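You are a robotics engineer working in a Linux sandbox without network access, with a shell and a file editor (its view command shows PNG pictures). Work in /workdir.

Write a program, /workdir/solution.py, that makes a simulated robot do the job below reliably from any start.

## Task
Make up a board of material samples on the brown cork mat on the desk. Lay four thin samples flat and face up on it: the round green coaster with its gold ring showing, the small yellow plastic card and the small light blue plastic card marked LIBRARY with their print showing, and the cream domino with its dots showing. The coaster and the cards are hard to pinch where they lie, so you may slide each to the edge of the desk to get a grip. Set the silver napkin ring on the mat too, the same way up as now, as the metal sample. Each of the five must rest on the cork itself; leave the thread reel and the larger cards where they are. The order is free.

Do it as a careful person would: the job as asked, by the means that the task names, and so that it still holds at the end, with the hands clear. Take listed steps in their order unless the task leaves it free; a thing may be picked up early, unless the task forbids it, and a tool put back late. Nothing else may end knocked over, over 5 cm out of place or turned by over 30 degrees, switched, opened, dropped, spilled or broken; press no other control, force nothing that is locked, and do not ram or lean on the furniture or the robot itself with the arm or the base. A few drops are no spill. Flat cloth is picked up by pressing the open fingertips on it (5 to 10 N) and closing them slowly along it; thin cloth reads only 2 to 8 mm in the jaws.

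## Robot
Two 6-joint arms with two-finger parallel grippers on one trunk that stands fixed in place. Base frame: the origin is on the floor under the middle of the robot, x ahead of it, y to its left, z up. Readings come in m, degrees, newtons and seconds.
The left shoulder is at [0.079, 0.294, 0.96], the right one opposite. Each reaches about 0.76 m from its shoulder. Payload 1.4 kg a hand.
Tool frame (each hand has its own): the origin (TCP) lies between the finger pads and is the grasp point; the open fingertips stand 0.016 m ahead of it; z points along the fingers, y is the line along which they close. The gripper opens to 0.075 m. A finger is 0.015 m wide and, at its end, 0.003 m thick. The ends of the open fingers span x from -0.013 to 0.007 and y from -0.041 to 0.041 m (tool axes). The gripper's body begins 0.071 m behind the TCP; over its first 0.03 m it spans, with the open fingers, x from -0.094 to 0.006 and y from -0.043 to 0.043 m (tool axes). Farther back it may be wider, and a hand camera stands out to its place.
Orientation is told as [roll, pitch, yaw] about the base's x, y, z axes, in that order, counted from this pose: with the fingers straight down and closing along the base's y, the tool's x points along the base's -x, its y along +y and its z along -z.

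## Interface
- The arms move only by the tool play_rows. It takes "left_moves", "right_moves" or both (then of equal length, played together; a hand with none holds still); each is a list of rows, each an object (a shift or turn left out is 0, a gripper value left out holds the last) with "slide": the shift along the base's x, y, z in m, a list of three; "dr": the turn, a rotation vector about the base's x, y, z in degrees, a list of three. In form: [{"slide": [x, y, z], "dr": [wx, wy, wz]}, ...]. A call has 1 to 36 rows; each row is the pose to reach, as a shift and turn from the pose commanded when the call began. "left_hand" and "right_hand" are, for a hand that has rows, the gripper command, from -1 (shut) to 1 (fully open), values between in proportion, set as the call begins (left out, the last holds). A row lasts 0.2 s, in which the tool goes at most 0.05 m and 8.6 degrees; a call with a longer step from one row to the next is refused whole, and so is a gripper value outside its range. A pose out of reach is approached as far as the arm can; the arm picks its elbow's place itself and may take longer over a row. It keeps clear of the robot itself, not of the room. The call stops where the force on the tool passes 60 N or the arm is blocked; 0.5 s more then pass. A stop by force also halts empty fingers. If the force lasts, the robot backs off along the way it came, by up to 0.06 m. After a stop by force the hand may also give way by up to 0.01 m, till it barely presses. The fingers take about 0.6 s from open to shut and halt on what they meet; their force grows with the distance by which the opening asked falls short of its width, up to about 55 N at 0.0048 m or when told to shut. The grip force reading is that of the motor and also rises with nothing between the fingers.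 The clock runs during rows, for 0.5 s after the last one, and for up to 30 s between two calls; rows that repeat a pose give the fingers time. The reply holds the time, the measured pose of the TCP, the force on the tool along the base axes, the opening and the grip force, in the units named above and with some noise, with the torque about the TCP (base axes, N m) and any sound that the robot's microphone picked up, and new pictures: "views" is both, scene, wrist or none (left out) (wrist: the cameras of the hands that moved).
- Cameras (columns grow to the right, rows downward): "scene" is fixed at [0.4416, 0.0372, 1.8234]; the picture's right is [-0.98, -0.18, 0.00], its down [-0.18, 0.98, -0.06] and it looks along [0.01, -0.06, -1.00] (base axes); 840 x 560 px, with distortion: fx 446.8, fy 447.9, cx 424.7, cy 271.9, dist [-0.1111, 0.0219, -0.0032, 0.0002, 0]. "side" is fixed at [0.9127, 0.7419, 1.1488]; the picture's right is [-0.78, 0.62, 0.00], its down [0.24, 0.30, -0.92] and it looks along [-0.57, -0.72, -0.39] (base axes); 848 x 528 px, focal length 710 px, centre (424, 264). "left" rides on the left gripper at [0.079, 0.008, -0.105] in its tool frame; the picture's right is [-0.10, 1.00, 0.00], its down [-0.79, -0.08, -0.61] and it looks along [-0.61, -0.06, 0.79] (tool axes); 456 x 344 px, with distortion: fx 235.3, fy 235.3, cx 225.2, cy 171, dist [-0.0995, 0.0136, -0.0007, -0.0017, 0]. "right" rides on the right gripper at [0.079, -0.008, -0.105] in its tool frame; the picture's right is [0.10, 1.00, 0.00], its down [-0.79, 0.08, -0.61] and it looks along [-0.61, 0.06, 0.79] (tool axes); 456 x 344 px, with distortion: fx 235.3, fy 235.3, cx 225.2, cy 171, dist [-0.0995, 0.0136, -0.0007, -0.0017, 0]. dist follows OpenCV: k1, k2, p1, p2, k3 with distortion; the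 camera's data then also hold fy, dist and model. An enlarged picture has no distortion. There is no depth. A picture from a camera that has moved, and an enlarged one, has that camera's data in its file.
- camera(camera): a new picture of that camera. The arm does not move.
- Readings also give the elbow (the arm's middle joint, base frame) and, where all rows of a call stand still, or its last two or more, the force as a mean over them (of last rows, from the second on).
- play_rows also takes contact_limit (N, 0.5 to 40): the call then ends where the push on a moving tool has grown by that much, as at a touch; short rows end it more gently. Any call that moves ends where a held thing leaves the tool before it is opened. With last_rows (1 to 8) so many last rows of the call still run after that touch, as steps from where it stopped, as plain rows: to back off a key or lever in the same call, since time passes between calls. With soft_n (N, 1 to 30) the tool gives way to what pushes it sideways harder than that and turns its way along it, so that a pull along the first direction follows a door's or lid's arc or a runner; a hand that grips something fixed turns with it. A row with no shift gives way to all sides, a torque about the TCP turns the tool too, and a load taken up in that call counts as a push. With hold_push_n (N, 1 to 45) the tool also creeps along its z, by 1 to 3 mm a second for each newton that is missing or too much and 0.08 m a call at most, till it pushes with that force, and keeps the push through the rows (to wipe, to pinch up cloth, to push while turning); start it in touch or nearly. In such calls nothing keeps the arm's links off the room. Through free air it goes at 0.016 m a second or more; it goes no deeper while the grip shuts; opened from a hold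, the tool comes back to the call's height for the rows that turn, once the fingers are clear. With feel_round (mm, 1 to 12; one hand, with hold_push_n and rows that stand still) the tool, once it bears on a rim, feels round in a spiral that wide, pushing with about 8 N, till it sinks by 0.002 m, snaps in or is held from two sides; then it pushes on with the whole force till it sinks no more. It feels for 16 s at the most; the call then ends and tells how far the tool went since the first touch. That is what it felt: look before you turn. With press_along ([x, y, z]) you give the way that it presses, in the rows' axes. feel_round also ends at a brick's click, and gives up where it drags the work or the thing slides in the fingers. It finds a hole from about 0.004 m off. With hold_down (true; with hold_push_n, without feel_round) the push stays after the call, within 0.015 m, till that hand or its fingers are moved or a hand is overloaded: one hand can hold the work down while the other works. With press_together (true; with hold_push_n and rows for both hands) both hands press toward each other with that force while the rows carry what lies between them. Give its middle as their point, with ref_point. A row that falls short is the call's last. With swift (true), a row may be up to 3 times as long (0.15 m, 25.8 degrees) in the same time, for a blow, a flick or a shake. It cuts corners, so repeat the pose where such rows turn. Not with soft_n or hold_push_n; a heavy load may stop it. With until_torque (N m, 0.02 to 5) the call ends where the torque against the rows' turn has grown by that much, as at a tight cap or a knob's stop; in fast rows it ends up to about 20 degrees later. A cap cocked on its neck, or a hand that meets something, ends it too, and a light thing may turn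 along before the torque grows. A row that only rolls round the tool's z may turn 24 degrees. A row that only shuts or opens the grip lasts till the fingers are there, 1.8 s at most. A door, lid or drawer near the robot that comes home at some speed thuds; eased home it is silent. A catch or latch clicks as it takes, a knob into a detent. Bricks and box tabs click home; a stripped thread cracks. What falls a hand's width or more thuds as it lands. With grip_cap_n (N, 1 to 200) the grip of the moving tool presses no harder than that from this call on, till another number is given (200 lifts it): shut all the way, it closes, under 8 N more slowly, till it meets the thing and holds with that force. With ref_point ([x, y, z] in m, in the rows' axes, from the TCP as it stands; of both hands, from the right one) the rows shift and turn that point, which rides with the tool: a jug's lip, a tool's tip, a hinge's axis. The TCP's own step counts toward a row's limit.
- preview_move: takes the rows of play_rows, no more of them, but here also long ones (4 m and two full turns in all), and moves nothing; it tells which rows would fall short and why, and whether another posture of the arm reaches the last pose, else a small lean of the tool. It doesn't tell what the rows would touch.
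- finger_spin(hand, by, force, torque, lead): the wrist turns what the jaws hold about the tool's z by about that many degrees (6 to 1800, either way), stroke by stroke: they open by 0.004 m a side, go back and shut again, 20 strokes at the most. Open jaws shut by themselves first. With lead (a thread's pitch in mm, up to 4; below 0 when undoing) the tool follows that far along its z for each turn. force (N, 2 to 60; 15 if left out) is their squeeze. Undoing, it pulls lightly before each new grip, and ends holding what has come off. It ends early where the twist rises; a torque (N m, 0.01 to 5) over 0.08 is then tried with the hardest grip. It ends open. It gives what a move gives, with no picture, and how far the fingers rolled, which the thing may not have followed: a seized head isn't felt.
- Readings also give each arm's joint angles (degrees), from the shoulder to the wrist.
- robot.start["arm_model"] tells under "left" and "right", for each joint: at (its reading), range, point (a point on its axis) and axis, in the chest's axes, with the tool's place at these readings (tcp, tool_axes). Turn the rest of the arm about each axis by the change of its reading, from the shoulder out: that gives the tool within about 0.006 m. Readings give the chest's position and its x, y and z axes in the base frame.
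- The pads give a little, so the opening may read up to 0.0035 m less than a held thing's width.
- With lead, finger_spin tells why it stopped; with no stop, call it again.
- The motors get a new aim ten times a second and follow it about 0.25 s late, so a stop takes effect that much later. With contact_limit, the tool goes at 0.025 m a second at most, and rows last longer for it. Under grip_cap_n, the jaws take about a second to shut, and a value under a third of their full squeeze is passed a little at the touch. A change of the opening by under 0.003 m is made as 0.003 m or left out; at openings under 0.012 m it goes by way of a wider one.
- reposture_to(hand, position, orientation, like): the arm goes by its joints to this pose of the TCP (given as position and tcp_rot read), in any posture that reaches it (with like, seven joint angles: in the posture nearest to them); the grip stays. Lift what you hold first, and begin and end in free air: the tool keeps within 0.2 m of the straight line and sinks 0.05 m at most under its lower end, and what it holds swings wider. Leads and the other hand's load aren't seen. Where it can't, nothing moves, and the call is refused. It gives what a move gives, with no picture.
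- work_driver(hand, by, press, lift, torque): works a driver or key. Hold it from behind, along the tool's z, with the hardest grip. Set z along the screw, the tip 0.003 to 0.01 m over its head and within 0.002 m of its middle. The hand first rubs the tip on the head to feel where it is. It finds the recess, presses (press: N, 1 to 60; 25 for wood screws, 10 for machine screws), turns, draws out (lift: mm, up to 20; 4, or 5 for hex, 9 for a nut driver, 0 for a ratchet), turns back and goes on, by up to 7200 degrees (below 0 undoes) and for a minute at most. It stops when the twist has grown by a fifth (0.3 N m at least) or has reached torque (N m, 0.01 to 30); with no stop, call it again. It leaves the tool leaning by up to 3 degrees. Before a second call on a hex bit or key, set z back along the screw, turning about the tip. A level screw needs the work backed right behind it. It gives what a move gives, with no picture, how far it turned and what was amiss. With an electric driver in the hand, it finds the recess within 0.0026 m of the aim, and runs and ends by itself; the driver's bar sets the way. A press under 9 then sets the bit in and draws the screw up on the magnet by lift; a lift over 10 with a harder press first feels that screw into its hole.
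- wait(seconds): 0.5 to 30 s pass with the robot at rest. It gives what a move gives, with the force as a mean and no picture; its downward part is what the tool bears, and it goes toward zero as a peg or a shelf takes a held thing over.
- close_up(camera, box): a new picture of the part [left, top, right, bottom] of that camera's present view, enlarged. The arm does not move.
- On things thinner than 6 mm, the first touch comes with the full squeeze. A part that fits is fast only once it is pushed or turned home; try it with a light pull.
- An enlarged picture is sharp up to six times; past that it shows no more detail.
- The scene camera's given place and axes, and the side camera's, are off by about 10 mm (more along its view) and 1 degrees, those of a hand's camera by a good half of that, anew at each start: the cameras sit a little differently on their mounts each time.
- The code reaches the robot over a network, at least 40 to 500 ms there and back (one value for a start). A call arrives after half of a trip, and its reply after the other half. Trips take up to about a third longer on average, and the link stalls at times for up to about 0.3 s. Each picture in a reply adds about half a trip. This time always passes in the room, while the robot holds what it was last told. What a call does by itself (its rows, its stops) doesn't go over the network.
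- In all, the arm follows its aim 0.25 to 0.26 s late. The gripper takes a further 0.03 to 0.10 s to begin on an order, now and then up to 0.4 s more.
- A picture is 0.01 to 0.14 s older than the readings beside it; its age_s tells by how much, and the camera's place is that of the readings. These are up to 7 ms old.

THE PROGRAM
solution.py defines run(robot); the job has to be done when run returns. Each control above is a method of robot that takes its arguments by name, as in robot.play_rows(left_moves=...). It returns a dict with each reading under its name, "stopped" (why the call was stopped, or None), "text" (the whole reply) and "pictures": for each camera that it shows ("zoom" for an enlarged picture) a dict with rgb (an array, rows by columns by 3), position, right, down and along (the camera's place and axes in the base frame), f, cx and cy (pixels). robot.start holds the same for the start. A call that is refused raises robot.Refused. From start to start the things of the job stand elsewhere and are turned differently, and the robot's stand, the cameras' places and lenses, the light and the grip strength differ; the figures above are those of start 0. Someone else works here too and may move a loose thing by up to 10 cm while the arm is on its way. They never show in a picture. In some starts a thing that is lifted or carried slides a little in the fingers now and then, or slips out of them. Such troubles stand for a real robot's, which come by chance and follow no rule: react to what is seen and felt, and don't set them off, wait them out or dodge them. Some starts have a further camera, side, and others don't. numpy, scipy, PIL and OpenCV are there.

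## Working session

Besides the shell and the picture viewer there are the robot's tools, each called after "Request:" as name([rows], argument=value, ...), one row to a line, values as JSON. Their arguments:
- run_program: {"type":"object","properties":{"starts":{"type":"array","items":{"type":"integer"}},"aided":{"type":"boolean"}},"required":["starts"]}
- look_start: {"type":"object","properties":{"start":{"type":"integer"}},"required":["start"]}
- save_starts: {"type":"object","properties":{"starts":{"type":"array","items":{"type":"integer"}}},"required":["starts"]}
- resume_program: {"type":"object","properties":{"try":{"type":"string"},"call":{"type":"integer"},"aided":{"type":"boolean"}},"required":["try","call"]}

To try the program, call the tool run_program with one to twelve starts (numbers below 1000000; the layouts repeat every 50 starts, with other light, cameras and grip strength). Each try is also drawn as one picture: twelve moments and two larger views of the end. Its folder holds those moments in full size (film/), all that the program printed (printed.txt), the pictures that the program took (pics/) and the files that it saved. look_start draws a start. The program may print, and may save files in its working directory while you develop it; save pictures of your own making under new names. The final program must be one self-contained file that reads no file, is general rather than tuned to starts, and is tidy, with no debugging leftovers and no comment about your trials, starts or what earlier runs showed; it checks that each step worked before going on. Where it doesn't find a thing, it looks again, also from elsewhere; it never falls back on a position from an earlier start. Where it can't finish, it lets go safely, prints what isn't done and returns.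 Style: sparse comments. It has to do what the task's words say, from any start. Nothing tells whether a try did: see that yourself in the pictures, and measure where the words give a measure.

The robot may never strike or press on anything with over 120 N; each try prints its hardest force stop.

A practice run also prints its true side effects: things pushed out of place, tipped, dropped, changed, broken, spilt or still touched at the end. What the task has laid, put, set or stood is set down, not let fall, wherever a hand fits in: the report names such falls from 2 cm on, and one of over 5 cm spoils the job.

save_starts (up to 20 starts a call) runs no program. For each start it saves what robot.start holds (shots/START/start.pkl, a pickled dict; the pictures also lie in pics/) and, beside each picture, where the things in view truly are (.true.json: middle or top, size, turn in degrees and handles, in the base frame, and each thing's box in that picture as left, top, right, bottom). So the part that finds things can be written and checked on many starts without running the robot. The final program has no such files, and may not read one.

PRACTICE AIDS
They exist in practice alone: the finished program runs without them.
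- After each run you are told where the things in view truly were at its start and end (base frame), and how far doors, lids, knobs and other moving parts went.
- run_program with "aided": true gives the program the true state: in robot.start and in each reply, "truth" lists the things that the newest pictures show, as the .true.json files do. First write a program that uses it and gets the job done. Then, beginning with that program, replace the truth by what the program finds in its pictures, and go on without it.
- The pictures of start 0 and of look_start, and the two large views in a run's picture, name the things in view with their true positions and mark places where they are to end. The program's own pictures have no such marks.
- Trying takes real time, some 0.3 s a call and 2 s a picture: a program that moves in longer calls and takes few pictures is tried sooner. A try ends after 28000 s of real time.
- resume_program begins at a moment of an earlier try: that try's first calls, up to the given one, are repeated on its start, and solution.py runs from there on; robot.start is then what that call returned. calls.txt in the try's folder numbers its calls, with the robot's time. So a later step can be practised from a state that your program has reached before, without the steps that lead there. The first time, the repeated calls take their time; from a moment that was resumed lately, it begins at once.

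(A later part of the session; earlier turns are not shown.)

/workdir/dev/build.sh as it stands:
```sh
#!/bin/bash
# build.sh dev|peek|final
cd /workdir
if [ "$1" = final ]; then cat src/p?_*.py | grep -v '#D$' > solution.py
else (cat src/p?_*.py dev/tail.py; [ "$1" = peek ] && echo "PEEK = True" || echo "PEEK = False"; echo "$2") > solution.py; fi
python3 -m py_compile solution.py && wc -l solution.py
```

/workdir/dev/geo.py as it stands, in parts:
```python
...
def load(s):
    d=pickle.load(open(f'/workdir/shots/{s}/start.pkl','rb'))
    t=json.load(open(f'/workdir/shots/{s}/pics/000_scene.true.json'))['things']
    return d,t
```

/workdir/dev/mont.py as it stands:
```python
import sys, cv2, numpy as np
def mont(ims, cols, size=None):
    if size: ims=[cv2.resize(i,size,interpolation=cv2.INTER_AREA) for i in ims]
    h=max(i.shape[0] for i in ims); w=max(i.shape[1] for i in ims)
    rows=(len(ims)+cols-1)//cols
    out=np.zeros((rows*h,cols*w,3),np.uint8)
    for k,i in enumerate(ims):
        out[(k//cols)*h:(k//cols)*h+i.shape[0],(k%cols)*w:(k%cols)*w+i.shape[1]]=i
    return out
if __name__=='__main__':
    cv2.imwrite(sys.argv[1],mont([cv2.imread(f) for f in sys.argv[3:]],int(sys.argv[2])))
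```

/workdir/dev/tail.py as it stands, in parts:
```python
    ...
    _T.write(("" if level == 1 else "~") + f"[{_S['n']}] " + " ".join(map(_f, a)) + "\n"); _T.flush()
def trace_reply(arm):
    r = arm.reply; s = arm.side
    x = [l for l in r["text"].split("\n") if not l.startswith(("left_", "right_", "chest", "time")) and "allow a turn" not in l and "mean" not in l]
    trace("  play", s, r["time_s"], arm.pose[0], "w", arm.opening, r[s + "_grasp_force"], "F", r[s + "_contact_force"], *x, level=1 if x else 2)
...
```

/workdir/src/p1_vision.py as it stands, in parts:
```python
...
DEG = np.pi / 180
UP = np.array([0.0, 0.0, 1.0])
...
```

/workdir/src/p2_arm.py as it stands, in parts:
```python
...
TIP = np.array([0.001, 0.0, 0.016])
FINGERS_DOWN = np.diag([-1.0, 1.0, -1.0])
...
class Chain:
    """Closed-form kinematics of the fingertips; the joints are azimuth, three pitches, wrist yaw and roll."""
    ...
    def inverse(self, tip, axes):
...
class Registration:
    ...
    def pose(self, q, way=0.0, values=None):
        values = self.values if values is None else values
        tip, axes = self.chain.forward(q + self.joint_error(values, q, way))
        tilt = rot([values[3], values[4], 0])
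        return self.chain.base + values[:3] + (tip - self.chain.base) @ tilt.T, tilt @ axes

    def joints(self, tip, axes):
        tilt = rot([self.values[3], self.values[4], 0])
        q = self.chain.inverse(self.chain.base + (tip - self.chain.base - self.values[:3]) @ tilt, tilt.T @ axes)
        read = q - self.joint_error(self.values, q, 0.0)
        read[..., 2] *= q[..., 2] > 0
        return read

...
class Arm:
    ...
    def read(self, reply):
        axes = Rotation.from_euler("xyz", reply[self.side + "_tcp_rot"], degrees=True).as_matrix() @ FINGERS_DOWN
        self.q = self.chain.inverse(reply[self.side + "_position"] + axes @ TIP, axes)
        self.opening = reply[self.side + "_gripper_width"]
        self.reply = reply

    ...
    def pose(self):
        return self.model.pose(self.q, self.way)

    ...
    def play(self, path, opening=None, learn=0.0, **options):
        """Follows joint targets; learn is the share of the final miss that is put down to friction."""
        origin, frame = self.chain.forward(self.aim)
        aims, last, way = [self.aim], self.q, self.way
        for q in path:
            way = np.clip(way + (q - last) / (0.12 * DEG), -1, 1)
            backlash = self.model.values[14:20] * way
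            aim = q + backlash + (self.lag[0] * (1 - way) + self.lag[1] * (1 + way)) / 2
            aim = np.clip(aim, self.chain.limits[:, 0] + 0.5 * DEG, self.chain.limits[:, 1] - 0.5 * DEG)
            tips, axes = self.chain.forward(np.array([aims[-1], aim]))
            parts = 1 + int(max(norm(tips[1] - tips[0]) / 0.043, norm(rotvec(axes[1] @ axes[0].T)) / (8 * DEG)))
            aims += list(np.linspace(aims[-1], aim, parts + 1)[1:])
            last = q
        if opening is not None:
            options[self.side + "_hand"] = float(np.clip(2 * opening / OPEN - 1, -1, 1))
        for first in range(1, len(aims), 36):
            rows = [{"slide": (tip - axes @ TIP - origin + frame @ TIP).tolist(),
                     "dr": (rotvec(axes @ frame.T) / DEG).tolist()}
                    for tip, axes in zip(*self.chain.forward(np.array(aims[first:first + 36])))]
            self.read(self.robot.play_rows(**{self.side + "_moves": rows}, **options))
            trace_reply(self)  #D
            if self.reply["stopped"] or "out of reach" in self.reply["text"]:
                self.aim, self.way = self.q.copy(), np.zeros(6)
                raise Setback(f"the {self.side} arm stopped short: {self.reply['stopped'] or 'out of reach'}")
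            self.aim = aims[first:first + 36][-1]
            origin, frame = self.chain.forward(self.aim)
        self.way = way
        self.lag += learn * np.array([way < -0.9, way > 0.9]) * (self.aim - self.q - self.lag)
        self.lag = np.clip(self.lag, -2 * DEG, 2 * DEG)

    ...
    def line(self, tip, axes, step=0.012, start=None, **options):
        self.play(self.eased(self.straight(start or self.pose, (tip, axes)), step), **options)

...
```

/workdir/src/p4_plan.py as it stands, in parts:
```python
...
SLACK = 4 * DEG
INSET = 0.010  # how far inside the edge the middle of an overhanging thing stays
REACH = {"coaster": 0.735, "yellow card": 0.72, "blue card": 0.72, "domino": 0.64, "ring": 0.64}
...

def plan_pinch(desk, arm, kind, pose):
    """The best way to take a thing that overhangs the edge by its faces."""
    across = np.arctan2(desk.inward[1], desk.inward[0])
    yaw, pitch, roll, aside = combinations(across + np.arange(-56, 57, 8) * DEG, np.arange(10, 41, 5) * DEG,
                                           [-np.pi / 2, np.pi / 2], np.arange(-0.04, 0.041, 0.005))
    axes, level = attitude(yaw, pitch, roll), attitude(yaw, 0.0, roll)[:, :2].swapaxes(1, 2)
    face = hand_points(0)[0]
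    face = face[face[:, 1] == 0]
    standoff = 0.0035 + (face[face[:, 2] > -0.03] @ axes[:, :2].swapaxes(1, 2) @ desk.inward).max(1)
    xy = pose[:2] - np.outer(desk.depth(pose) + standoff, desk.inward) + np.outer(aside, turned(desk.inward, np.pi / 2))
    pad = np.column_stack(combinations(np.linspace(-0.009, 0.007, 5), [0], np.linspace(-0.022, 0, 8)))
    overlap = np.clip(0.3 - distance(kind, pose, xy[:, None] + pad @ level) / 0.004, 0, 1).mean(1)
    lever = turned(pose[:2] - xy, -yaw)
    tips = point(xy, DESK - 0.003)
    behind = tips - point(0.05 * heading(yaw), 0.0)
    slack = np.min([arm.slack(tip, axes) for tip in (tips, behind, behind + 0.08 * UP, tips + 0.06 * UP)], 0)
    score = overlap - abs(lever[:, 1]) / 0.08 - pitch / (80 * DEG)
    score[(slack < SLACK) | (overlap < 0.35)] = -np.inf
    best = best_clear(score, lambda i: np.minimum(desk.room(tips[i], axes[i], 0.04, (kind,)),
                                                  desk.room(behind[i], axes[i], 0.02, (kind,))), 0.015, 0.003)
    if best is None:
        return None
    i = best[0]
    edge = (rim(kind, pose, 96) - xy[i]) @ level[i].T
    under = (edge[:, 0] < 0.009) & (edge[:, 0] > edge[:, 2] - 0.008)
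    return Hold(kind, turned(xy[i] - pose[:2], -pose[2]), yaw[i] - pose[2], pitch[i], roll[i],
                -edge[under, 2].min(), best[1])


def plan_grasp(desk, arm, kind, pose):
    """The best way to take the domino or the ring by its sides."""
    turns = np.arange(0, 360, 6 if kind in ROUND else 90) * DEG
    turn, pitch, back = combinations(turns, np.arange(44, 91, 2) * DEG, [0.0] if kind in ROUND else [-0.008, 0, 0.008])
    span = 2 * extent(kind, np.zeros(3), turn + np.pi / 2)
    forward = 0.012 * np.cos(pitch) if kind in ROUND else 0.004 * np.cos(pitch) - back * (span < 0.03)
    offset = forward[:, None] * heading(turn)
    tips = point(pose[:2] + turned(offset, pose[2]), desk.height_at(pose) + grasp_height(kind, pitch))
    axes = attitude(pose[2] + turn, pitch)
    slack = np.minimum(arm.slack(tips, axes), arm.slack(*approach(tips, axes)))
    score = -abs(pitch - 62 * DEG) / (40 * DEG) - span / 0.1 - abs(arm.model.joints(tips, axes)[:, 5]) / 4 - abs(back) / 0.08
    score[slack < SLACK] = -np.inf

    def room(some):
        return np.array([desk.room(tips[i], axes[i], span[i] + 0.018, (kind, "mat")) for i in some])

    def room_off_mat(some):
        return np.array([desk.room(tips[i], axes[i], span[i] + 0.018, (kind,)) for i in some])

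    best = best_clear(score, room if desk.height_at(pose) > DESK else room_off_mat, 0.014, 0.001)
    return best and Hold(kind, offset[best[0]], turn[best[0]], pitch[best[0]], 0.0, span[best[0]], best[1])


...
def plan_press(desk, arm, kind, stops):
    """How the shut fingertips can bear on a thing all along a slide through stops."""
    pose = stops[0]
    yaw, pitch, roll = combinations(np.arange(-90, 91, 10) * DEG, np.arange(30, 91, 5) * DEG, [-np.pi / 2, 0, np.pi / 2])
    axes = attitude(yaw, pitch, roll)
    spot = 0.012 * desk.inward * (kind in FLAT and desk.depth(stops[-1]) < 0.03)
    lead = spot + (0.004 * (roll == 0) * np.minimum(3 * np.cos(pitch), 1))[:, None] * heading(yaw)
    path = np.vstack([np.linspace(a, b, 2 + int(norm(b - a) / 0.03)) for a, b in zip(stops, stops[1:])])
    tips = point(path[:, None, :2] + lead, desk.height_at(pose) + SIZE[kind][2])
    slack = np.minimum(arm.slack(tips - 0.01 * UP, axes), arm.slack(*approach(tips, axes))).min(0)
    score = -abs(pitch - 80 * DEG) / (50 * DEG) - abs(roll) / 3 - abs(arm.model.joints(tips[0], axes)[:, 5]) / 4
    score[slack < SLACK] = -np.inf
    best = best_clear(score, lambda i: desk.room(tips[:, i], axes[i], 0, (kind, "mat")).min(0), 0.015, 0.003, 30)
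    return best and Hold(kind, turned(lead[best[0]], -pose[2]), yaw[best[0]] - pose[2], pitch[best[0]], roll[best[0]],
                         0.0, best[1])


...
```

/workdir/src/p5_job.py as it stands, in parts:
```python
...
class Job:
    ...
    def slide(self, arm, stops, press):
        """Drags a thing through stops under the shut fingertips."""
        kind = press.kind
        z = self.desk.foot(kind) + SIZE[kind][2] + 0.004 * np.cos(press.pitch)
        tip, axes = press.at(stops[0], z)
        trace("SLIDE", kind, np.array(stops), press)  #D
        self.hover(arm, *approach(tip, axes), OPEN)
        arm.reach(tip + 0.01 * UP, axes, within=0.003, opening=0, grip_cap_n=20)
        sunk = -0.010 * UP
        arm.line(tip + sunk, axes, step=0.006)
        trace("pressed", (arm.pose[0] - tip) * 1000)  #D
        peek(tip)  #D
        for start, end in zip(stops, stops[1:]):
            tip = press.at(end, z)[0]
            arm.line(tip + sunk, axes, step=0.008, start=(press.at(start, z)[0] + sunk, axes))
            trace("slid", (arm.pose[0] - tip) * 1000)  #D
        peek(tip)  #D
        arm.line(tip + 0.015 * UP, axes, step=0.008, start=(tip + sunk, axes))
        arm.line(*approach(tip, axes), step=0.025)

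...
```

```bash
cd /workdir && cat runs/006_start0/trace.txt | grep -v -e 'ring?' -e 'reel?' | cut -c1-260 | sed -n '1,400p' | grep -v '^~.*play' | head -60; echo; grep -A40 SLIDE runs/006_start0/trace.txt | cut -c1-240; ls runs/006_start0/pics | tail -12
```

```text
[0] travel left [ 49.42 -91.67  99.32  72.38  -0.77   4.36] arch 0.0
[1]     TRUE coaster (0.555, -0.132, 0.739) 90.0 0
[1]     TRUE cork mat (0.533, 0.127, 0.739) -84.0 0
[1]     TRUE expired card (0.526, -0.356, 0.736) 12.0 0
[1]     TRUE expired card (0.462, 0.38, 0.736) 26.0 0
[1]     TRUE domino (0.706, -0.109, 0.74) 115.0 0
[1]     TRUE napkin ring (0.593, 0.345, 0.75) 139.0 0
[1] travel right [-49.42 -91.67  99.34  72.37   0.77  -4.35] arch 0.0
~[3] edge score 0.7244
[8] level [-0.1856 -0.2297] 0.0194
~[8] edge score 0.7256
[8] survey [0.9976 0.0686] 0.4358 mat:0.523,0.125,96 coaster:0.547,-0.134,0 yellow card:0.518,-0.358,12 blue card:0.452,0.378,26 domino:0.697,-0.111,-64 ring:0.582,0.343,0 reel:0.670,-0.195,0
[8] travel left [-21.54 -66.06  52.32  90.34   1.47  -6.38] arch 0.0
[10] travel left [-16.82 -96.86 126.75  21.31  -8.25 100.31] arch 0.0
[12] travel left [-20.97 -97.57 128.12  20.05   3.75 -94.64] arch 0.0
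[15] mount left [-7.82  1.41  1.63] 0.0004
[16] sight left [('mat', 119, 1.0)] [-18.85  -7.88   9.5 ] [-0.99 -2.23 -3.24]
[16] travel left [-57.48 -70.56 110.94  28.06  48.72  27.15] arch 0.0
[18] sight left [('mat', 126, 1.0), ('coaster', 35, 1.0)] [ 3.22  3.63 -6.18] [0.64 1.06 0.9 ]
[18] travel left [ 14.38 -80.76  93.06  64.98 -37.31 -19.79] arch 0.0
[20] sight left [('mat', 120, 1.0), ('coaster', 27, 1.0), ('blue card', 49, 1.0)] [-0.2875  0.9381 -0.6146] [ 0.2884 -0.6278  0.2245]
[20] travel left [ 42.06 -76.36  73.9   90.68 -25.96  86.73] arch 0.0
[22] sight left [('mat', 65, 0.98), ('blue card', 44, 0.73)] [ 1.25  0.23 -1.65] [-0.3235 -0.2553 -0.0744]
[22] travel left [-25.4  -38.81  37.19  91.17  -0.   109.6 ] arch 0.0
[24] sight left [('mat', 80, 1.0), ('coaster', 45, 0.96), ('yellow card', 21, 1.0)] [4.57 0.75 2.93] [ 0.2812  0.516  -0.0154]
[24] travel left [ -36.69  -64.62   72.35   70.87   23.74 -109.38] arch 0.0
[27] sight left [('mat', 120, 1.0)] [-1.11 -3.35 -0.02] [0.4098 0.3033 0.0268]
[27] travel left [  14.39  -63.54   63.01   90.15    0.   -105.61] arch 0.0
[29] sight left [('blue card', 47, 0.94)] [ 1.06 -0.4  -2.5 ] [-0.2739 -0.3692  0.023 ]
[29] travel left [  5.44 -85.58  76.73  86.59   5.37  66.  ] arch 0.0
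[32] sight left [('mat', 102, 1.0), ('coaster', 24, 1.0), ('blue card', 36, 0.89)] [-1.3   1.13  0.98] [-0.2839 -0.2596 -0.1735]
[32] registered [-23.01  -2.21   0.53] [ 0.23 -0.55  1.23  0.08  0.28 -2.54 -3.23  2.98  0.01  0.02  0.38  0.14  0.02  0.01  0.    0.05  0.03 -0.03  0.37  0.08]
[32] travel left [ 49.42 -91.67  99.32  72.38  -0.77   4.36] arch 0.0
[33] travel right [ 40.71 -62.76  57.01  69.2    1.88  -3.86] arch 0.0
[35] travel right [  30.75  -69.93  116.13   -5.03   22.65 -109.02] arch 0.0
[37] mount right [ 3.7  -2.81 -0.15] 0.0019
[38] sight right [('mat', 136, 1.0), ('coaster', 18, 0.5), ('blue card', 25, 0.6)] [-14.65   2.96  19.86] [ 0.87 -7.42  2.23]
[38] travel right [ 53.4  -81.37  96.96  37.16 -14.47 108.59] arch 0.0
[41] sight right [('mat', 118, 1.0), ('coaster', 16, 0.94)] [-3.63  4.14 -0.07] [-1.38  0.15  0.68]
[41] travel right [ 70.33 -43.21  65.26  44.   -47.9  -30.14] arch 0.0
[43] sight right [('mat', 121, 1.0), ('blue card', 31, 0.65)] [ 3.4   1.58 -0.38] [-0.3231  0.1775 -0.1611]
[43] travel right [-45.39 -88.48 101.76  64.79  37.52  18.54] arch 0.0
[45] sight right [('yellow card', 25, 1.0)] [-2.9  11.16 13.29] [-0.85  1.16 -0.59]
[45] travel right [  -4.36 -105.54  134.33   22.18   -6.68   98.31] arch 0.0
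[47] sight right [('yellow card', 37, 1.0)] [0.33 7.24 3.93] [-0.6787  0.2651 -0.5533]
[47] travel right [ -9.4  -72.59  61.19  88.11   2.11 -99.16] arch 0.0
[50] sight right [('mat', 50, 0.98), ('coaster', 33, 1.0), ('yellow card', 36, 1.0)] [-1.4   3.13  3.7 ] [-0.1217 -0.7943 -0.218 ]
[50] travel right [-12.05 -38.39  36.53  91.4   -0.    62.95] arch 0.0
[52] sight right [('yellow card', 78, 1.0)] [ 2.09  3.9  -1.82] [-0.809   0.5254 -0.0664]
[52] travel right [ -10.88 -102.96  129.22   24.71    6.82  -53.49] arch 0.0
[54] sight right [('yellow card', 28, 1.0)] [-2.03  0.14  4.4 ] [0.0082 0.5017 0.0517]
[54] registered [-25.47  -3.18  -3.97] [ 0.17 -0.96  0.39 -0.57  0.15 -3.56 -0.12 -3.85  0.06  0.03  0.34  0.1   0.03 -0.01 -0.    0.07  0.04  0.44  0.3  -0.36]
[54] travel right [-49.42 -91.67  99.34  72.37   0.77  -4.35] arch 0.0
[55] SLIDE coaster [[ 0.5466 -0.1337  0.    ]
 [ 0.4565 -0.1399  0.    ]] Hold(kind='coaster', offset=array([0.0149, 0.0019]), turn=np.float64(0.3490658503988659), pitch=np.float64(1.3089969389957472), roll=np.float64(0.0), span=0.0, score=np.float64(-0.10857165659878218))
[55] travel right [ 17.58 -16.66  13.53  82.05   0.77   1.92] arch 0.0
[57] sight right [('mat', 83, 1.0), ('coaster', 80, 1.0)] [ 7.26 -3.76 -4.78] [-1.08  0.08 -1.14]
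[58]     TRUE coaster (0.555, -0.133, 0.739) 90.0 0
~[58]   miss [3.42 1.57 3.12]
~[59]   miss [6.19 2.58 9.89]

[55] SLIDE coaster [[ 0.5466 -0.1337  0.    ]
 [ 0.4565 -0.1399  0.    ]] Hold(kind='coaster', offset=array([0.0149, 0.0019]), turn=np.float64(0.3490658503988659), pitch=np.float64(1.3089969389957472), roll=np.float64(0.0), span=0.0, score=np.float64(-0.10857165659878218))
[55] travel right [ 17.58 -16.66  13.53  82.05   0.77   1.92] arch 0.0
~[56]   play right 155.9 [ 0.5546 -0.1324  0.7932] w 0.075 0.1 F [-12.1, -4.8, 0.8]
[57] sight right [('mat', 83, 1.0), ('coaster', 80, 1.0)] [ 7.26 -3.76 -4.78] [-1.08  0.08 -1.14]
[58]     TRUE coaster (0.555, -0.133, 0.739) 90.0 0
~[58]   play right 159.4 [ 0.565  -0.1306  0.7552] w 0.0338 0.1 F [1.2, 0.4, 0.0]
~[58]   miss [3.42 1.57 3.12]
~[59]   play right 161.8 [ 0.5684 -0.1305  0.7626] w 0.0 40.3 F [-7.7, -2.3, 1.1]
~[59]   miss [6.19 2.58 9.89]
~[60]   play right 162.8 [ 0.5618 -0.1304  0.7503] w 0.0 40.5 F [2.2, 0.7, 0.0]
~[60]   miss [ 0.56  1.22 -1.21]
[60]   reached [ 0.562  -0.1306  0.7508] miss [ 0.56  1.22 -1.21]
~[61]   play right 164.6 [ 0.5641 -0.1322  0.7475] w 0.0 40.8 F [5.3, 2.9, 5.6]
[61] pressed [2.47 0.33 5.47]
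[62] peek
[63]     TRUE coaster (0.472, -0.133, 0.739) 90.0 0
~[63]   play right 169.0 [ 0.4862 -0.1339  0.7418] w 0.0 40.5 F [-1.1, -1.2, 3.3]
[63] slid [15.22  2.56 -0.7 ]
[64] peek
[65]     TRUE coaster (0.448, -0.139, 0.737) 89.0 19
~[65]   play right 171.1 [ 0.461  -0.1416  0.7471] w 0.0 40.4 F [1.2, 0.4, -1.3]
[66]     TRUE coaster (0.399, -0.145, 0.005) 100.0 179
[66]   play right 172.5 [ 0.4541 -0.1461  0.7829] w 0.0 40.4 F [6.9, 2.6, -1.9] heard: thud
[66] travel right [-49.42 -91.67  99.34  72.37   0.77  -4.35] arch 0.0
[67]     TRUE coaster (0.399, -0.145, 0.004) 100.0 180
~[67]   play right 177.3 [ 0.214  -0.5153  0.9268] w 0.0747 0.1 F [3.2, -1.2, 1.1]
~[73] ring? [0.4843 0.7054] 0.1785 0.0 0.0 0.2162
~[73] ring? [ 0.8508 -0.6994] 0.2324 0.0 0.0005 0.2251
~[73] ring? [0.7106 0.2917] 0.55 0.1524 0.1417 0.3769
~[73] ring? [0.5823 0.343 ] 0.8646 0.0951 0.4289 0.5226
~[73] ring? [0.7097 0.4417] 0.5029 0.0249 0.6048 0.8022
~[73] ring? [0.7115 0.2562] 0.5643 0.1017 0.1641 0.4244
~[73] ring? [0.7146 0.3914] 0.4833 0.0526 0.6854 0.7691
~[73] ring? [0.7571 0.4477] 0.5429 0.0651 0.669 0.7209
~[73] ring? [0.7402 0.122 ] 0.4434 0.0119 0.8573 0.8376
~[73] ring? [0.7638 0.2582] 0.4054 0.1634 0.1163 0.3086
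~[73] ring? [0.7935 0.123 ] 0.4354 0.0178 0.8462 0.8345
~[73] ring? [0.753  0.6392] 0.4483 0.0142 0.7475 0.8385
~[73] ring? [0.6076 0.0214] 0.5738 0.5968 0.611 0.679
~[73] ring? [0.5851 0.2399] 0.5616 0.5617 0.6138 0.6907
089_scene.json
089_scene.png
090_zoom.json
090_zoom.png
091_zoom.json
091_zoom.png
092_zoom.json
092_zoom.png
093_zoom.json
093_zoom.png
094_zoom.json
094_zoom.png
```

```bash
cd /workdir && cat runs/006_start0/calls.txt | sed -n '56,66p' | cut -c1-300; ls runs/004_start0 runs/003_start0; python3 dev/mont.py view/a.png 2 runs/006_start0/pics/08[78]_zoom.png; ls runs/006_start0/pics | tail -22 | head -12
```

```text
56 155.9 s play_rows
57 156.0 s camera
58 159.4 s play_rows
59 161.8 s play_rows
60 162.8 s play_rows
61 164.6 s play_rows
62 164.7 s close_up
63 169.0 s play_rows
64 169.2 s close_up
65 171.1 s play_rows
66 172.5 s play_rows
runs/003_start0:
calls.txt
film
film.png
log.pkl
pics
printed.txt
solution.py

runs/004_start0:
calls.txt
film
film.png
log.pkl
pics
printed.txt
solution.py
070_right.json
070_right.png
072_right.json
072_right.png
076_right.json
076_right.png
082_zoom.json
082_zoom.png
085_zoom.json
085_zoom.png
089_scene.json
089_scene.png[ WARN:0@0.008] global loadsave.cpp:275 findDecoder imread_('runs/006_start0/pics/08[78]_zoom.png'): can't open/read file: check file path/integrity
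Traceback (most recent call last):
  File "/workdir/dev/mont.py", line 11, in <module>
    cv2.imwrite(sys.argv[1],mont([cv2.imread(f) for f in sys.argv[3:]],int(sys.argv[2])))
                            ~~~~^^^^^^^^^^^^^^^^^^^^^^^^^^^^^^^^^^^^^^^^^^^^^^^^^^^^^^^^
  File "/workdir/dev/mont.py", line 4, in mont
    h=max(i.shape[0] for i in ims); w=max(i.shape[1] for i in ims)
  File "/workdir/dev/mont.py", line 4, in <genexpr>
    h=max(i.shape[0] for i in ims); w=max(i.shape[1] for i in ims)
          ^^^^^^^
AttributeError: 'NoneType' object has no attribute 'shape'
```

```bash
cd /workdir && python3 dev/mont.py view/a.png 2 runs/006_start0/pics/08[25]_zoom.png; python3 - <<'E'
import pickle
L=pickle.load(open('runs/004_start0/log.pkl','rb'))
print(type(L),len(L)); 
x=L[10]
print(type(x), x if not isinstance(x,dict) else {k:(v if k not in('pictures',) else '..') for k,v in x.items()}) if len(str(x))<3000 else print(str(x)[:3000])
E
```

```text
<class 'list'> 69
('pose', 'left', {'position': array([0.3437, 0.3169, 0.9435]), 'right': array([-0.3166,  0.557 , -0.7678]), 'down': array([0.3598, 0.8194, 0.4461]), 'along': array([ 0.8776, -0.135 , -0.4598]), 'f': 235.3, 'cx': 225.2, 'cy': 171.0, 'fy': 235.3, 'dist': array([-0.0995,  0.0136, -0.0007, -0.0017,  0.    ]), 'model': 'radial', 'age_s': 0.02, 'rgb': array([[[129,  91,  72],
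        [133,  93,  76],
        [130,  88,  72],
        ...,
        [147, 131, 124],
        [146, 132, 124],
        [147, 130, 123]],

       [[145, 102,  85],
        [142,  99,  82],
        [135,  92,  76],
        ...,
        [147, 131, 124],
        [147, 131, 124],
        [148, 132, 124]],

       [[143,  97,  81],
        [143,  97,  81],
        [138,  93,  76],
        ...,
        [147, 131, 124],
        [148, 132, 125],
        [147, 132, 124]],

       ...,

       [[119, 112,  87],
        [119, 111,  87],
        [117, 110,  86],
        ...,
        [200, 199, 199],
        [201, 199, 198],
        [201, 200, 199]],

       [[119, 111,  86],
        [118, 110,  85],
        [117, 109,  85],
        ...,
        [200, 199, 198],
        [201, 199, 198],
        [202, 199, 199]],

       [[121, 113,  88],
        [118, 110,  84],
        [117, 110,  85],
        ...,
        [200, 197, 197],
        [201, 198, 198],
        [201, 198, 198]]], shape=(344, 456, 3), dtype=uint8)}, {'stopped': None, 'text': "time_s: 24.1\nleft_position: [0.459, 0.2985, 0.8827]\nleft_tcp_rot: [-50.5, 0.3, 38.1]\nleft_contact_force: [3.9, 1.0, -0.8]\nleft_wrist_torque: [0.12, 0.07, 0.01]\nleft_gripper_width: 0.075\nleft_grasp_force: 0.1\nleft_joint angles: [-19.7, 26.9, 0.0, 109.9, 22.4, 42.9, 27.6]\nleft_elbow: [0.191, 0.3471, 1.195]\nright_position: [0.2213, -0.4525, 0.9684]\nright_tcp_rot: [-0.2, -0.2, -19.3]\nright_contact_force: [2.8, -1.7, 1.0]\nright_wrist_torque: [-0.08, -0.05, 0.01]\nright_gripper_width: 0.075\nright_grasp_force: 0.0\nright_joint angles: [-39.4, -2.1, 0.0, 109.3, 72.6, 90.2, -20.1]\nright_elbow: [0.068, -0.3061, 1.2241]\nleft joints allow a turn about the tool's z of: [150.0, -90.0]\nchest position: [-0.0001, -0.0001, 0.96]\nchest axes: [[1.0, 0.0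, 0.0], [0.0, 1.0, 0.0], [0.0, 0.0, 1.0]]", 'time_s': 24.1, 'left_position': [0.459, 0.2985, 0.8827], 'left_tcp_rot': [-50.5, 0.3, 38.1], 'left_contact_force': [3.9, 1.0, -0.8], 'left_wrist_torque': [0.12, 0.07, 0.01], 'left_gripper_width': 0.075, 'left_grasp_force': 0.1, 'left_joint angles': [-19.7, 26.9, 0.0, 109.9, 22.4, 42.9, 27.6], 'left_elbow': [0.191, 0.3471, 1.195], 'right_position': [0.2213, -0.4525, 0.9684], 'right_tcp_rot': [-0.2, -0.2, -19.3], 'right_contact_force': [2.8, -1.7, 1.0], 'right_wrist_torque': [-0.08, -0.05, 0.01], 'right_gripper_width': 0.075, 'right_grasp_force': 0.0, 'right_joint angles': [-39.4, -2.1, 0.0, 109.3, 72.6, 90.2, -20.1], 'right_elbow': [0.068, -0.3061, 1.2241], "left joints allow a turn about the tool's z of": [150.0, -90.0], 'chest position': [-0.0001, -0.0001, 0.96], 'chest
```

View /workdir/view/a.png

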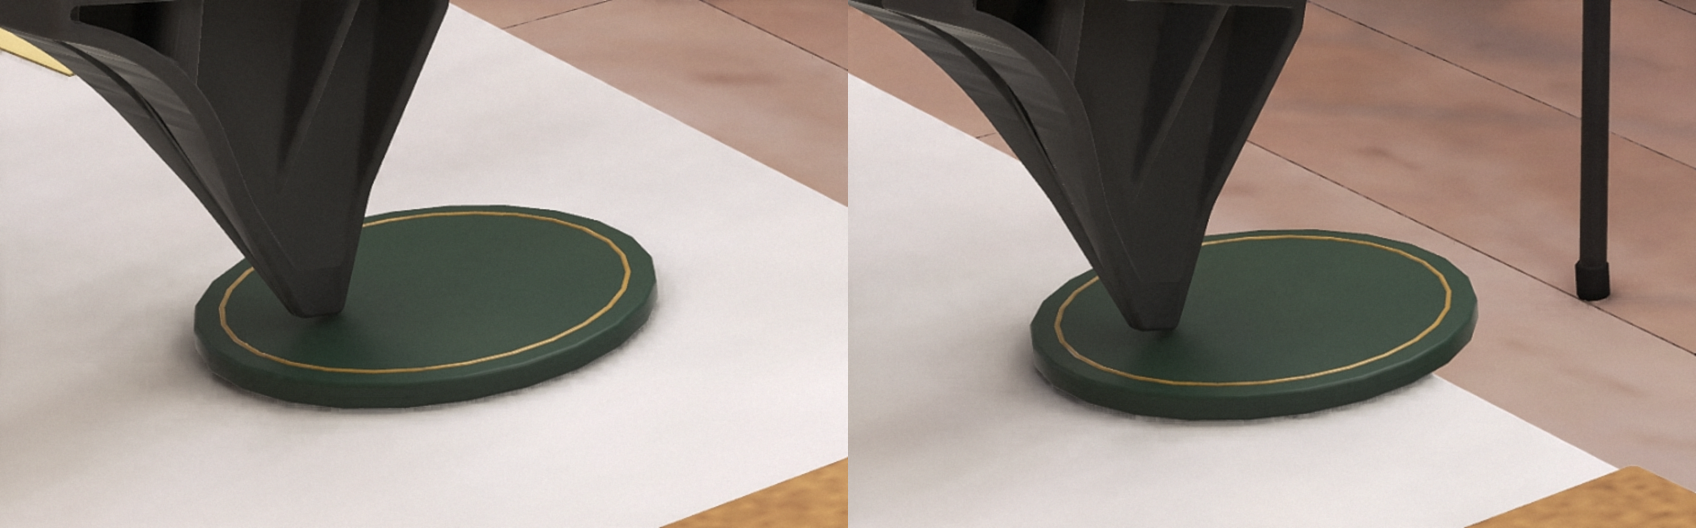

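```bash
cd /workdir && python3 - <<'E'
import pickle,sys,numpy as np
np.set_printoptions(precision=2,suppress=True,linewidth=200)
src=''.join(l for f in ['p1_vision','p2_arm'] for l in open(f'src/{f}.py') if not l.rstrip().endswith('#D'))
exec(src)
for st in (0,9):
  start=pickle.load(open(f'shots/{st}/start.pkl','rb'))
  L=pickle.load(open(f'runs/004_start{st}/log.pkl','rb'))
  print(set(x[0] for x in L))
  for side in ('left','right'):
    c=Chain(start,side); print(c.lengths*1000,c.neck*1000,c.hand*1000,c.base*1000)
    for x in L:
        if x[0]=='pose' and x[1]==side:
            r=x[3]; axes=Rotation.from_euler('xyz',r[side+'_tcp_rot'],degrees=True).as_matrix()@FINGERS_DOWN
            q=c.inverse(r[side+'_position']+axes@TIP,axes)/DEG; j=np.array(r[side+'_joint angles'])[[0,1,3,4,5,6]]
            print(side,q,q-j*[-1,1,-1,1,-1,-1], q-j*[1,1,1,1,1,1] if 0 else '')
E
```

```text
{'fing', 'fingfull', 'full', 'map', 'pose'}
[264.01 252.23  74.04] 20.017500800699995 [ 45.02  -0.   182.34] [ 59.96 299.89 960.  ]
left [ 20.67 -72.63 100.95  28.28 -19.73  28.11] [  0.07 -89.93 215.65  13.78  50.57   0.01] 
left [  0.3  -61.3   89.41  30.48 -12.02  18.99] [  0.   -90.   192.61  13.68  65.98  -0.01] 
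left [-18.63 -77.7  133.6  -18.26   8.99  82.75] [ -0.03 -90.   280.9   13.74 107.99   0.05] 
left [-14.36 -58.44  65.81  68.71  -8.78  33.01] [  0.04 -90.04 145.31  13.71  72.42   0.01] 
left [ 14.81 -55.18  64.87  69.65  -5.09  26.21] [  0.01 -89.98 143.57  13.85  79.81   0.01] 
left [ 19.71 -63.07  96.19  36.17 -47.16 -27.65] [  0.01 -89.97 206.09  13.77  -4.26  -0.05] 
left [-18.4  -42.57  41.55  73.68 -13.25  35.53] [  0.   -89.87  97.05  13.88  63.45   0.03] 
left [  9.46 -61.9   78.9   50.21   2.4   -5.94] [  0.06 -90.   171.6   13.71  94.8    0.06] 
left [ 18.2  -74.25 114.68  11.77 -29.4  -57.95] [  0.1  -89.95 243.18  13.77  31.3    0.05] 
left [-18.99 -68.54  81.92  46.41 -12.6   19.91] [  0.01 -90.04 177.62  13.81  64.7    0.01] 
left [-16.59 -55.27  80.24  34.52  18.27 -28.3 ] [  0.01 -89.97 174.34  13.82 126.57  -0.  ] 
left [  1.12 -75.43 127.09  -8.28 -11.58 -78.99] [  0.02 -90.03 267.89  13.72  66.82   0.01] 
left [ -0.1  -37.81  44.47  52.    11.88 -19.74] [  0.   -90.01 102.57  13.7  113.68   0.06] 
left [  3.62 -50.12  65.46  65.1  -10.82  47.73] [  0.02 -90.02 144.76  13.8   68.38   0.03] 
left [ 12.45 -76.95 117.85  11.66 -32.23 -55.13] [  0.05 -90.05 249.55  13.86  25.57   0.07] 
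left [ -2.19 -65.55  92.74  30.01  -0.81   0.01] [  0.01 -89.95 199.34  13.81  88.39   0.01] 
left [-20.02 -43.93  51.1   75.96   6.9  -49.05] [  0.08 -89.93 116.    13.86 103.8    0.05] 
left [-17.04 -91.11 140.18  -7.01   7.65  83.02] [  0.06 -90.01 294.18  13.89 105.35   0.02] 
left [  4.88 -24.49  14.2   78.58  -8.98  22.56] [ -0.02 -90.09  42.    13.68  72.02   0.06] 
left [-17.61 -57.75  75.5   58.28  -1.13   2.12] [ -0.01 -89.95 164.8   13.88  87.67  -0.08] 
left [ 33.81 -64.59 108.    18.55 -55.38 -33.14] [  0.01 -90.09 229.7   13.75 -20.78  -0.04] 
left [ 11.64 -52.88  61.01  51.17  -0.47  -0.22] [  0.04 -89.98 135.81  13.77  89.03  -0.02] 
left [  9.9  -66.25  86.55  41.35 -12.04  20.46] [  0.   -90.05 186.85  13.75  65.96   0.06] 
left [ 26.78 -66.2  101.28  42.68 -39.14 -17.28] [  0.08 -90.   216.28  13.68  11.76   0.02] 
left [-13.28 -34.49  22.12  94.87   2.18 -19.01] [  0.02 -89.89  58.12  13.87  94.38  -0.01] 
left [  7.17 -54.86  72.38  39.02 -18.94  25.9 ] [ -0.03 -89.96 158.68  13.82  52.16   0.1 ] 
[264.03 252.27  74.01] 19.982350799294004 [ 45.01  -0.03 182.33] [  59.84 -300.11  960.  ]
right [ 20.74 -52.47  71.61  55.55  -7.93  27.06] [ 41.44 -89.97 157.01  13.75  89.97  54.06] 
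right [ 20.44 -68.2   91.54  28.17   7.55  -9.26] [ 40.94 -89.9  196.94  13.77  90.05 -18.46] 
right [ 49.43 -66.34 114.3    1.1  -33.41 -56.43] [  98.83  -89.94  242.4    13.7    89.99 -112.93] 
right [ 26.17 -51.87  66.65  53.89 -12.76  29.28] [ 52.37 -89.97 147.05  13.69  90.04  58.58] 
right [ 18.03 -51.07  63.79  44.69  20.73 -28.72] [ 36.03 -89.97 141.39  13.79  90.03 -57.42] 
right [ 61.1  -44.93  77.31  17.62 -56.94 -43.83] [122.2  -89.93 168.41  13.82  89.96 -87.63] 
right [ 27.68 -38.41  48.12  49.25 -22.    31.9 ] [ 55.38 -90.01 110.02  13.75  90.    63.8 ] 
right [ 46.94 -39.52  48.3   52.82  -9.43  16.5 ] [ 93.84 -90.02 110.3   13.72  89.97  33.  ] 
right [ 34.53 -77.25 124.73  -9.48 -10.11  97.43] [ 69.03 -89.95 263.33  13.82  89.99 194.83] 
right [ 42.34 -56.18  69.75  44.5  -12.72  20.64] [ 84.64 -90.08 153.25  13.7   89.98  41.24] 
right [ 17.1  -37.32  30.92  85.47  -2.46  13.06] [ 34.2  -90.02  75.62  13.67  90.04  26.16] 
right [ 48.09 -58.47 107.92 -19.77  -6.02 -86.24] [  96.19  -89.97  229.62   13.83   89.98 -172.44] 
right [ 30.44 -26.43  20.6   74.97  -5.33  13.19] [ 60.84 -89.93  55.1   13.77  89.97  26.29] 
right [ 28.3  -36.85  36.59  72.11   5.   -14.9 ] [ 56.6  -89.85  87.19  13.91  90.1  -29.7 ] 
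right [ 17.23 -79.3  119.33  13.15  27.    58.77] [ 34.53 -90.   252.43  13.75  90.   117.47] 
right [ 40.29 -39.42  40.3   76.06 -23.27  60.58] [ 80.59 -90.02  94.4   13.76  90.03 121.18] 
right [ 19.05 -60.56  71.76  62.68  -2.51   7.93] [ 38.15 -89.96 157.26  13.68  89.99  15.93] 
right [ 40.44 -62.67 118.59 -17.84 -32.35 -67.02] [  80.94  -89.97  250.99   13.86   89.95 -134.02] 
right [ 15.96 -56.59  71.96  48.62   0.21  -1.65] [ 31.86 -89.99 157.76  13.82  90.01  -3.35] 
right [ 37.3  -28.4   26.02  59.53  -2.03   3.44] [ 74.6  -90.    65.82  13.73  90.07   6.84] 
right [ 31.45 -68.34 120.45 -20.84  11.29  82.64] [ 62.95 -90.04 254.65  13.86  89.99 165.34] 
right [ 47.54 -27.68  23.64  69.06  -0.97   2.94] [ 95.04 -89.88  61.24  13.86  89.93   5.94] 
right [ 37.3  -21.13  11.13  95.08  -6.08  54.5 ] [ 74.6  -90.13  35.73  13.58  90.02 109.  ] 
right [ 33.43 -81.83 135.54 -15.12  -9.24  96.92] [ 66.93 -89.93 284.84  13.78  90.06 193.92] 
right [ 50.91 -45.71  49.6   55.96 -22.92  35.29] [101.81 -89.91 113.1   13.76  89.98  70.59] 
right [ 26.62 -53.18  66.23  49.1    1.72  -3.43] [ 53.22 -89.98 146.23  13.8   90.02  -6.83] 
{'fing', 'fingfull', 'full', 'map', 'pose'}
[263.98 252.24  74.05] 19.99736019997359 [ 44.97  -0.07 182.29] [ 60.03 299.99 959.8 ]
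left [ 12.57 -72.56 101.34  25.96 -15.45  21.03] [ -0.03 -90.06 216.44  13.86  59.05   0.03] 
left [ -6.09 -57.72  84.6   30.38  -8.93  13.58] [  0.01 -90.12 182.9   13.78  72.17  -0.02] 
left [-26.26 -71.97 124.47 -13.89  14.8   77.85] [  0.04 -90.07 262.67  13.81 119.6    0.05] 
left [-19.97 -51.13  53.96  72.38  -7.18  27.69] [  0.03 -90.03 121.76  13.88  75.62   0.09] 
left [  8.32 -52.12  61.98  70.22  -4.04  19.81] [  0.02 -90.02 137.78  13.92  81.96   0.01] 
left [ 11.91 -63.59  98.39  27.18 -44.03 -37.71] [  0.01 -89.99 210.49  13.78   1.97   0.09] 
left [-23.09 -29.3   17.26  83.19 -11.76  30.85] [  0.01 -90.2   48.06  13.59  66.54   0.05] 
left [  2.37 -59.75  74.91  52.61   5.18 -12.7 ] [  0.07 -90.05 163.61  13.81 100.38   0.1 ] 
left [  9.1  -74.04 115.03   7.71 -23.37 -65.29] [ -0.   -90.04 243.83  13.81  43.33   0.01] 
left [-24.63 -61.21  71.35  48.72  -9.82  14.97] [ -0.03 -90.01 156.45  13.82  70.28  -0.03] 
left [-21.83 -48.29  67.98  41.69  20.71 -33.23] [ -0.03 -89.99 149.68  13.79 131.41  -0.03] 
left [ -7.57 -72.06 122.71  -8.03  -5.21 -84.68] [  0.03 -90.06 259.21  13.87  79.59   0.02] 
left [ -5.76 -30.57  30.57  59.56  14.51 -24.76] [  0.04 -89.97  74.97  13.86 119.01  -0.06] 
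left [ -2.82 -46.2   58.79  66.68  -9.51  41.09] [ -0.02 -89.9  131.49  13.88  70.99  -0.01] 
left [  2.9  -75.55 116.85   7.5  -25.68 -63.11] [  0.   -90.05 247.45  13.9   38.52  -0.01] 
left [ -8.93 -61.2   85.58  33.03   2.97  -5.41] [ -0.03 -90.   184.98  13.83  95.97  -0.01] 
left [-24.6  -31.98  29.25  86.63   7.57 -53.85] [  0.   -90.08  72.15  13.73 105.17  -0.05] 
left [-26.13 -83.87 131.98  -4.64  14.37  76.49] [  0.07 -90.07 277.78  13.76 118.77  -0.01] 
left [-23.38 -51.78  64.26  62.47   1.33  -3.07] [  0.02 -89.98 142.26  13.77  92.63  -0.07] 
left [  4.91 -50.28  56.9   52.88   2.59  -5.07] [  0.01 -90.08 127.5   13.68  95.19   0.03] 
left [-11.34 -76.2  127.2   -5.96  -9.3   98.78] [ -0.04 -90.1  268.3   13.94  71.4   -0.02] 
left [  1.04 -54.04  69.78  37.68 -15.81  21.26] [  0.04 -90.04 153.38  13.78  58.39   0.06] 
left [  5.84 -54.02  75.6   50.92   0.12  -1.01] [  0.04 -90.02 165.    13.92  90.22   0.09] 
left [ 17.81 -75.47 111.32  30.35 -31.99 -39.93] [  0.01 -90.07 236.52  13.95  26.01  -0.03] 
left [ -0.59 -54.39  76.07  43.5    5.15 -12.68] [  0.01 -89.99 165.97  13.8  100.35  -0.08] 
left [  0.32 -57.3   77.27  46.26   2.6   -5.2 ] [  0.02 -90.   168.37  13.86  95.2   -0.  ] 
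[264.02 252.28  73.98] 20.013920200139214 [ 44.98  -0.07 182.3 ] [  59.97 -300.01  959.8 ]
right [ 11.23 -50.71  62.73  47.35  24.02 -34.5 ] [ 22.43 -90.01 139.23  13.85  90.02 -68.9 ] 
right [ 26.06 -59.12  87.55  25.72  12.2  -16.05] [ 52.06 -90.02 188.85  13.82  90.   -32.05] 
right [ 23.21 -72.4  124.07 -17.67  -0.4  -89.49] [  46.41  -90.    261.87   13.63   90.   -178.99] 
right [ 24.57 -19.26  13.08  60.08  16.2  -22.16] [ 49.17 -90.06  39.78  13.68  90.   -44.36] 
right [ 21.85 -38.27  50.2   46.8  -18.19  26.65] [ 43.65 -90.07 114.1   13.7   90.01  53.35] 
right [ 26.51 -76.11 133.08 -21.32  -4.94 -86.22] [  53.01  -90.01  279.88   13.78   89.96 -172.52] 
right [ 28.94 -57.54  79.4   41.59 -21.22  36.22] [ 57.84 -89.94 172.7   13.89  89.98  72.42] 
right [ 10.37 -60.91  78.98  45.45  15.07 -26.87] [ 20.67 -90.01 171.78  13.85  89.97 -53.67] 
right [ 38.66 -66.16 129.37 -37.7    0.08 -89.7 ] [  77.36  -90.06  272.47   13.8    89.98 -179.4 ] 
right [ 13.45 -63.19  76.05  44.55  -8.24  12.64] [ 26.85 -90.09 165.85  13.75  89.96  25.24] 
right [ 16.97 -46.25  51.05  73.22 -11.3   44.41] [ 33.97 -90.05 115.85  13.72  90.    88.81] 
right [ 33.19 -59.2   96.76  12.55   0.98  88.2 ] [ 66.39 -90.   207.26  13.85  89.98 176.4 ] 
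right [  8.35 -42.8   59.96  37.33  20.01 -25.97] [ 16.65 -90.1  133.56  13.73  89.91 -51.97] 
right [ 19.46 -38.04  40.16  70.95  -5.63  19.73] [ 38.96 -90.04  94.06  13.75  89.97  39.43] 
right [ 26.08 -69.9  124.74 -20.62  11.86 -97.36] [  52.18  -90.    263.24   13.78   90.06 -194.66] 
right [ 22.78 -60.38  74.02  53.51  -4.69  11.21] [ 45.48 -89.98 161.92  13.81  89.91  22.31] 
right [ 45.2  -53.64  63.22  48.43 -19.89  29.11] [ 90.4  -90.04 140.12  13.83  90.11  58.21] 
right [ 39.03 -60.07 111.66 -22.02  -5.85 -86.46] [  78.03  -90.07  237.06   13.78   90.05 -172.96] 
right [ 20.19 -55.66  68.7   48.53   4.84  -9.58] [ 40.39 -89.96 151.2   13.83  89.94 -19.18] 
right [ 29.97 -37.63  37.16  70.08 -21.66  45.87] [ 59.97 -90.03  88.06  13.78  89.94  91.77] 
right [ 50.1  -57.47 110.09 -16.22 -45.02 -62.67] [ 100.2   -90.07  233.99   13.78   90.08 -125.27] 
right [ 14.75 -53.47  57.9   76.16  -0.33  -0.44] [ 29.45 -90.07 129.5   13.76  89.97  -0.94] 
right [ 20.33 -54.81  73.25  41.72  12.12 -19.61] [ 40.63 -90.01 160.35  13.82  90.02 -39.21] 
right [ 18.09 -73.81 115.5    9.92  24.06  62.78] [ 36.19 -90.01 244.8   13.82  89.96 125.48] 
right [ 13.96 -24.64  12.61  93.03   0.28  -1.13] [ 27.86 -90.14  38.81  13.73  89.98  -2.33] 
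right [ 21.3  -64.95  88.43  30.31  -4.01   5.32] [ 42.6  -90.05 190.63  13.81  89.89  10.62] 
```

```bash
cd /workdir && python3 - <<'E'
p='dev/tail.py'; s=open(p).read()
s=s.replace("""def trace_reply(arm):
    r = arm.reply; s = arm.side
""","""_L = open("moves.pkl", "wb")
def trace_reply(arm, aims=None):
    r = arm.reply; s = arm.side
    pickle.dump(dict(n=_S["n"], side=s, aims=aims, q=arm.q, F=r[s + "_contact_force"], T=r[s + "_wrist_torque"], lag=arm.lag.copy(), values=arm.model.values), _L); _L.flush()
""")
open(p,'w').write(s)
p='src/p2_arm.py'; s=open(p).read()
s=s.replace("""            trace_reply(self)  #D
            if self.reply""","""            trace_reply(self, np.array(aims[first - 1:first + 36]))  #D
            if self.reply""")
open(p,'w').write(s)
p='src/p4_plan.py'; s=open(p).read()
s=s.replace("""def plan_pinch(""","""def strain(arm, tip, axes):
    \"\"\"A cost for a stretched elbow and a rolled wrist.\"\"\"
    q = arm.model.joints(tip, axes)
    return np.maximum(1 - q[..., 2] / (55 * DEG), 0) ** 2 * 3 + abs(q[..., 5]) / 4


def plan_pinch(""")
s=s.replace("abs(arm.model.joints(tips, axes)[:, 5]) / 4","strain(arm, tips, axes)")
s=s.replace("-abs(pitch - 80 * DEG) / (50 * DEG) - abs(roll) / 3 - abs(arm.model.joints(tips[0], axes)[:, 5]) / 4","-abs(pitch - 70 * DEG) / (50 * DEG) - abs(roll) / 3 - strain(arm, tips, axes).max(0)")
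s=s.replace("INSET = 0.010","INSET = 0.012")
open(p,'w').write(s)
p='src/p5_job.py'; s=open(p).read()
s=s.replace("arm.line(tip + 0.015 * UP, axes, step=0.008, start=(tip + sunk, axes))","arm.line(arm.pose[0] + 0.015 * UP, arm.pose[1], step=0.008)")
open(p,'w').write(s)
E
dev/build.sh peek
```

```text
1313 solution.py
```

Request:
run_program(starts=[0], aided=true)

```text
start 0: the program ran to its end; ended at 341 s after 201 calls; force stops 0; side effects: none; picture: runs/007_start0/film.png
truly, at the start (base frame, m): coaster middle [0.555, -0.132, 0.739], turned 90.0 degrees; cork mat middle [0.533, 0.127, 0.739], turned -84.0 degrees; expired card middle [0.526, -0.356, 0.736], turned 12.0 degrees; expired card middle [0.462, 0.38, 0.736], turned 26.0 degrees; domino middle [0.706, -0.109, 0.74], turned 115.0 degrees; napkin ring middle [0.593, 0.345, 0.75], turned 139.0 degrees
truly, at the end (base frame, m): coaster middle [0.548, 0.055, 0.746], turned 129.0 degrees; cork mat middle [0.53, 0.128, 0.739], turned -84.0 degrees; expired card middle [0.511, -0.357, 0.736], turned 12.0 degrees; expired card middle [0.49, 0.206, 0.743], turned 9.0 degrees; domino middle [0.706, -0.109, 0.74], turned 115.0 degrees; napkin ring middle [0.577, 0.15, 0.757], turned 140.0 degrees
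truly, parts that move: label printer power button slides from 0 (shut) to 2 (open) mm: -0 at the start, -0 to -0 on the way, -0 at the end; label printer z key slides from 0 (shut) to 2 (open) mm: -0 at the start, -0 to -0 on the way, -0 at the end; label printer x key slides from 0 (shut) to 2 (open) mm: -0 at the start, -0 to -0 on the way, -0 at the end; label printer a key slides from 0 (shut) to 2 (open) mm: -0 at the start, -0 to -0 on the way, -0 at the end; label printer clear button slides from 0 (shut) to 2 (open) mm: -0 at the start, -0 to -0 on the way, -0 at the end; label printer c key slides from 0 (shut) to 2 (open) mm: -0 at the start, -0 to -0 on the way, -0 at the end; label printer s key slides from 0 (shut) to 2 (open) mm: -0 at the start, -0 to -0 on the way, -0 at the end; label printer v key slides from 0 (shut) to 2 (open) mm: -0 at the start, -0 to -0 on the way, -0 at the end
```

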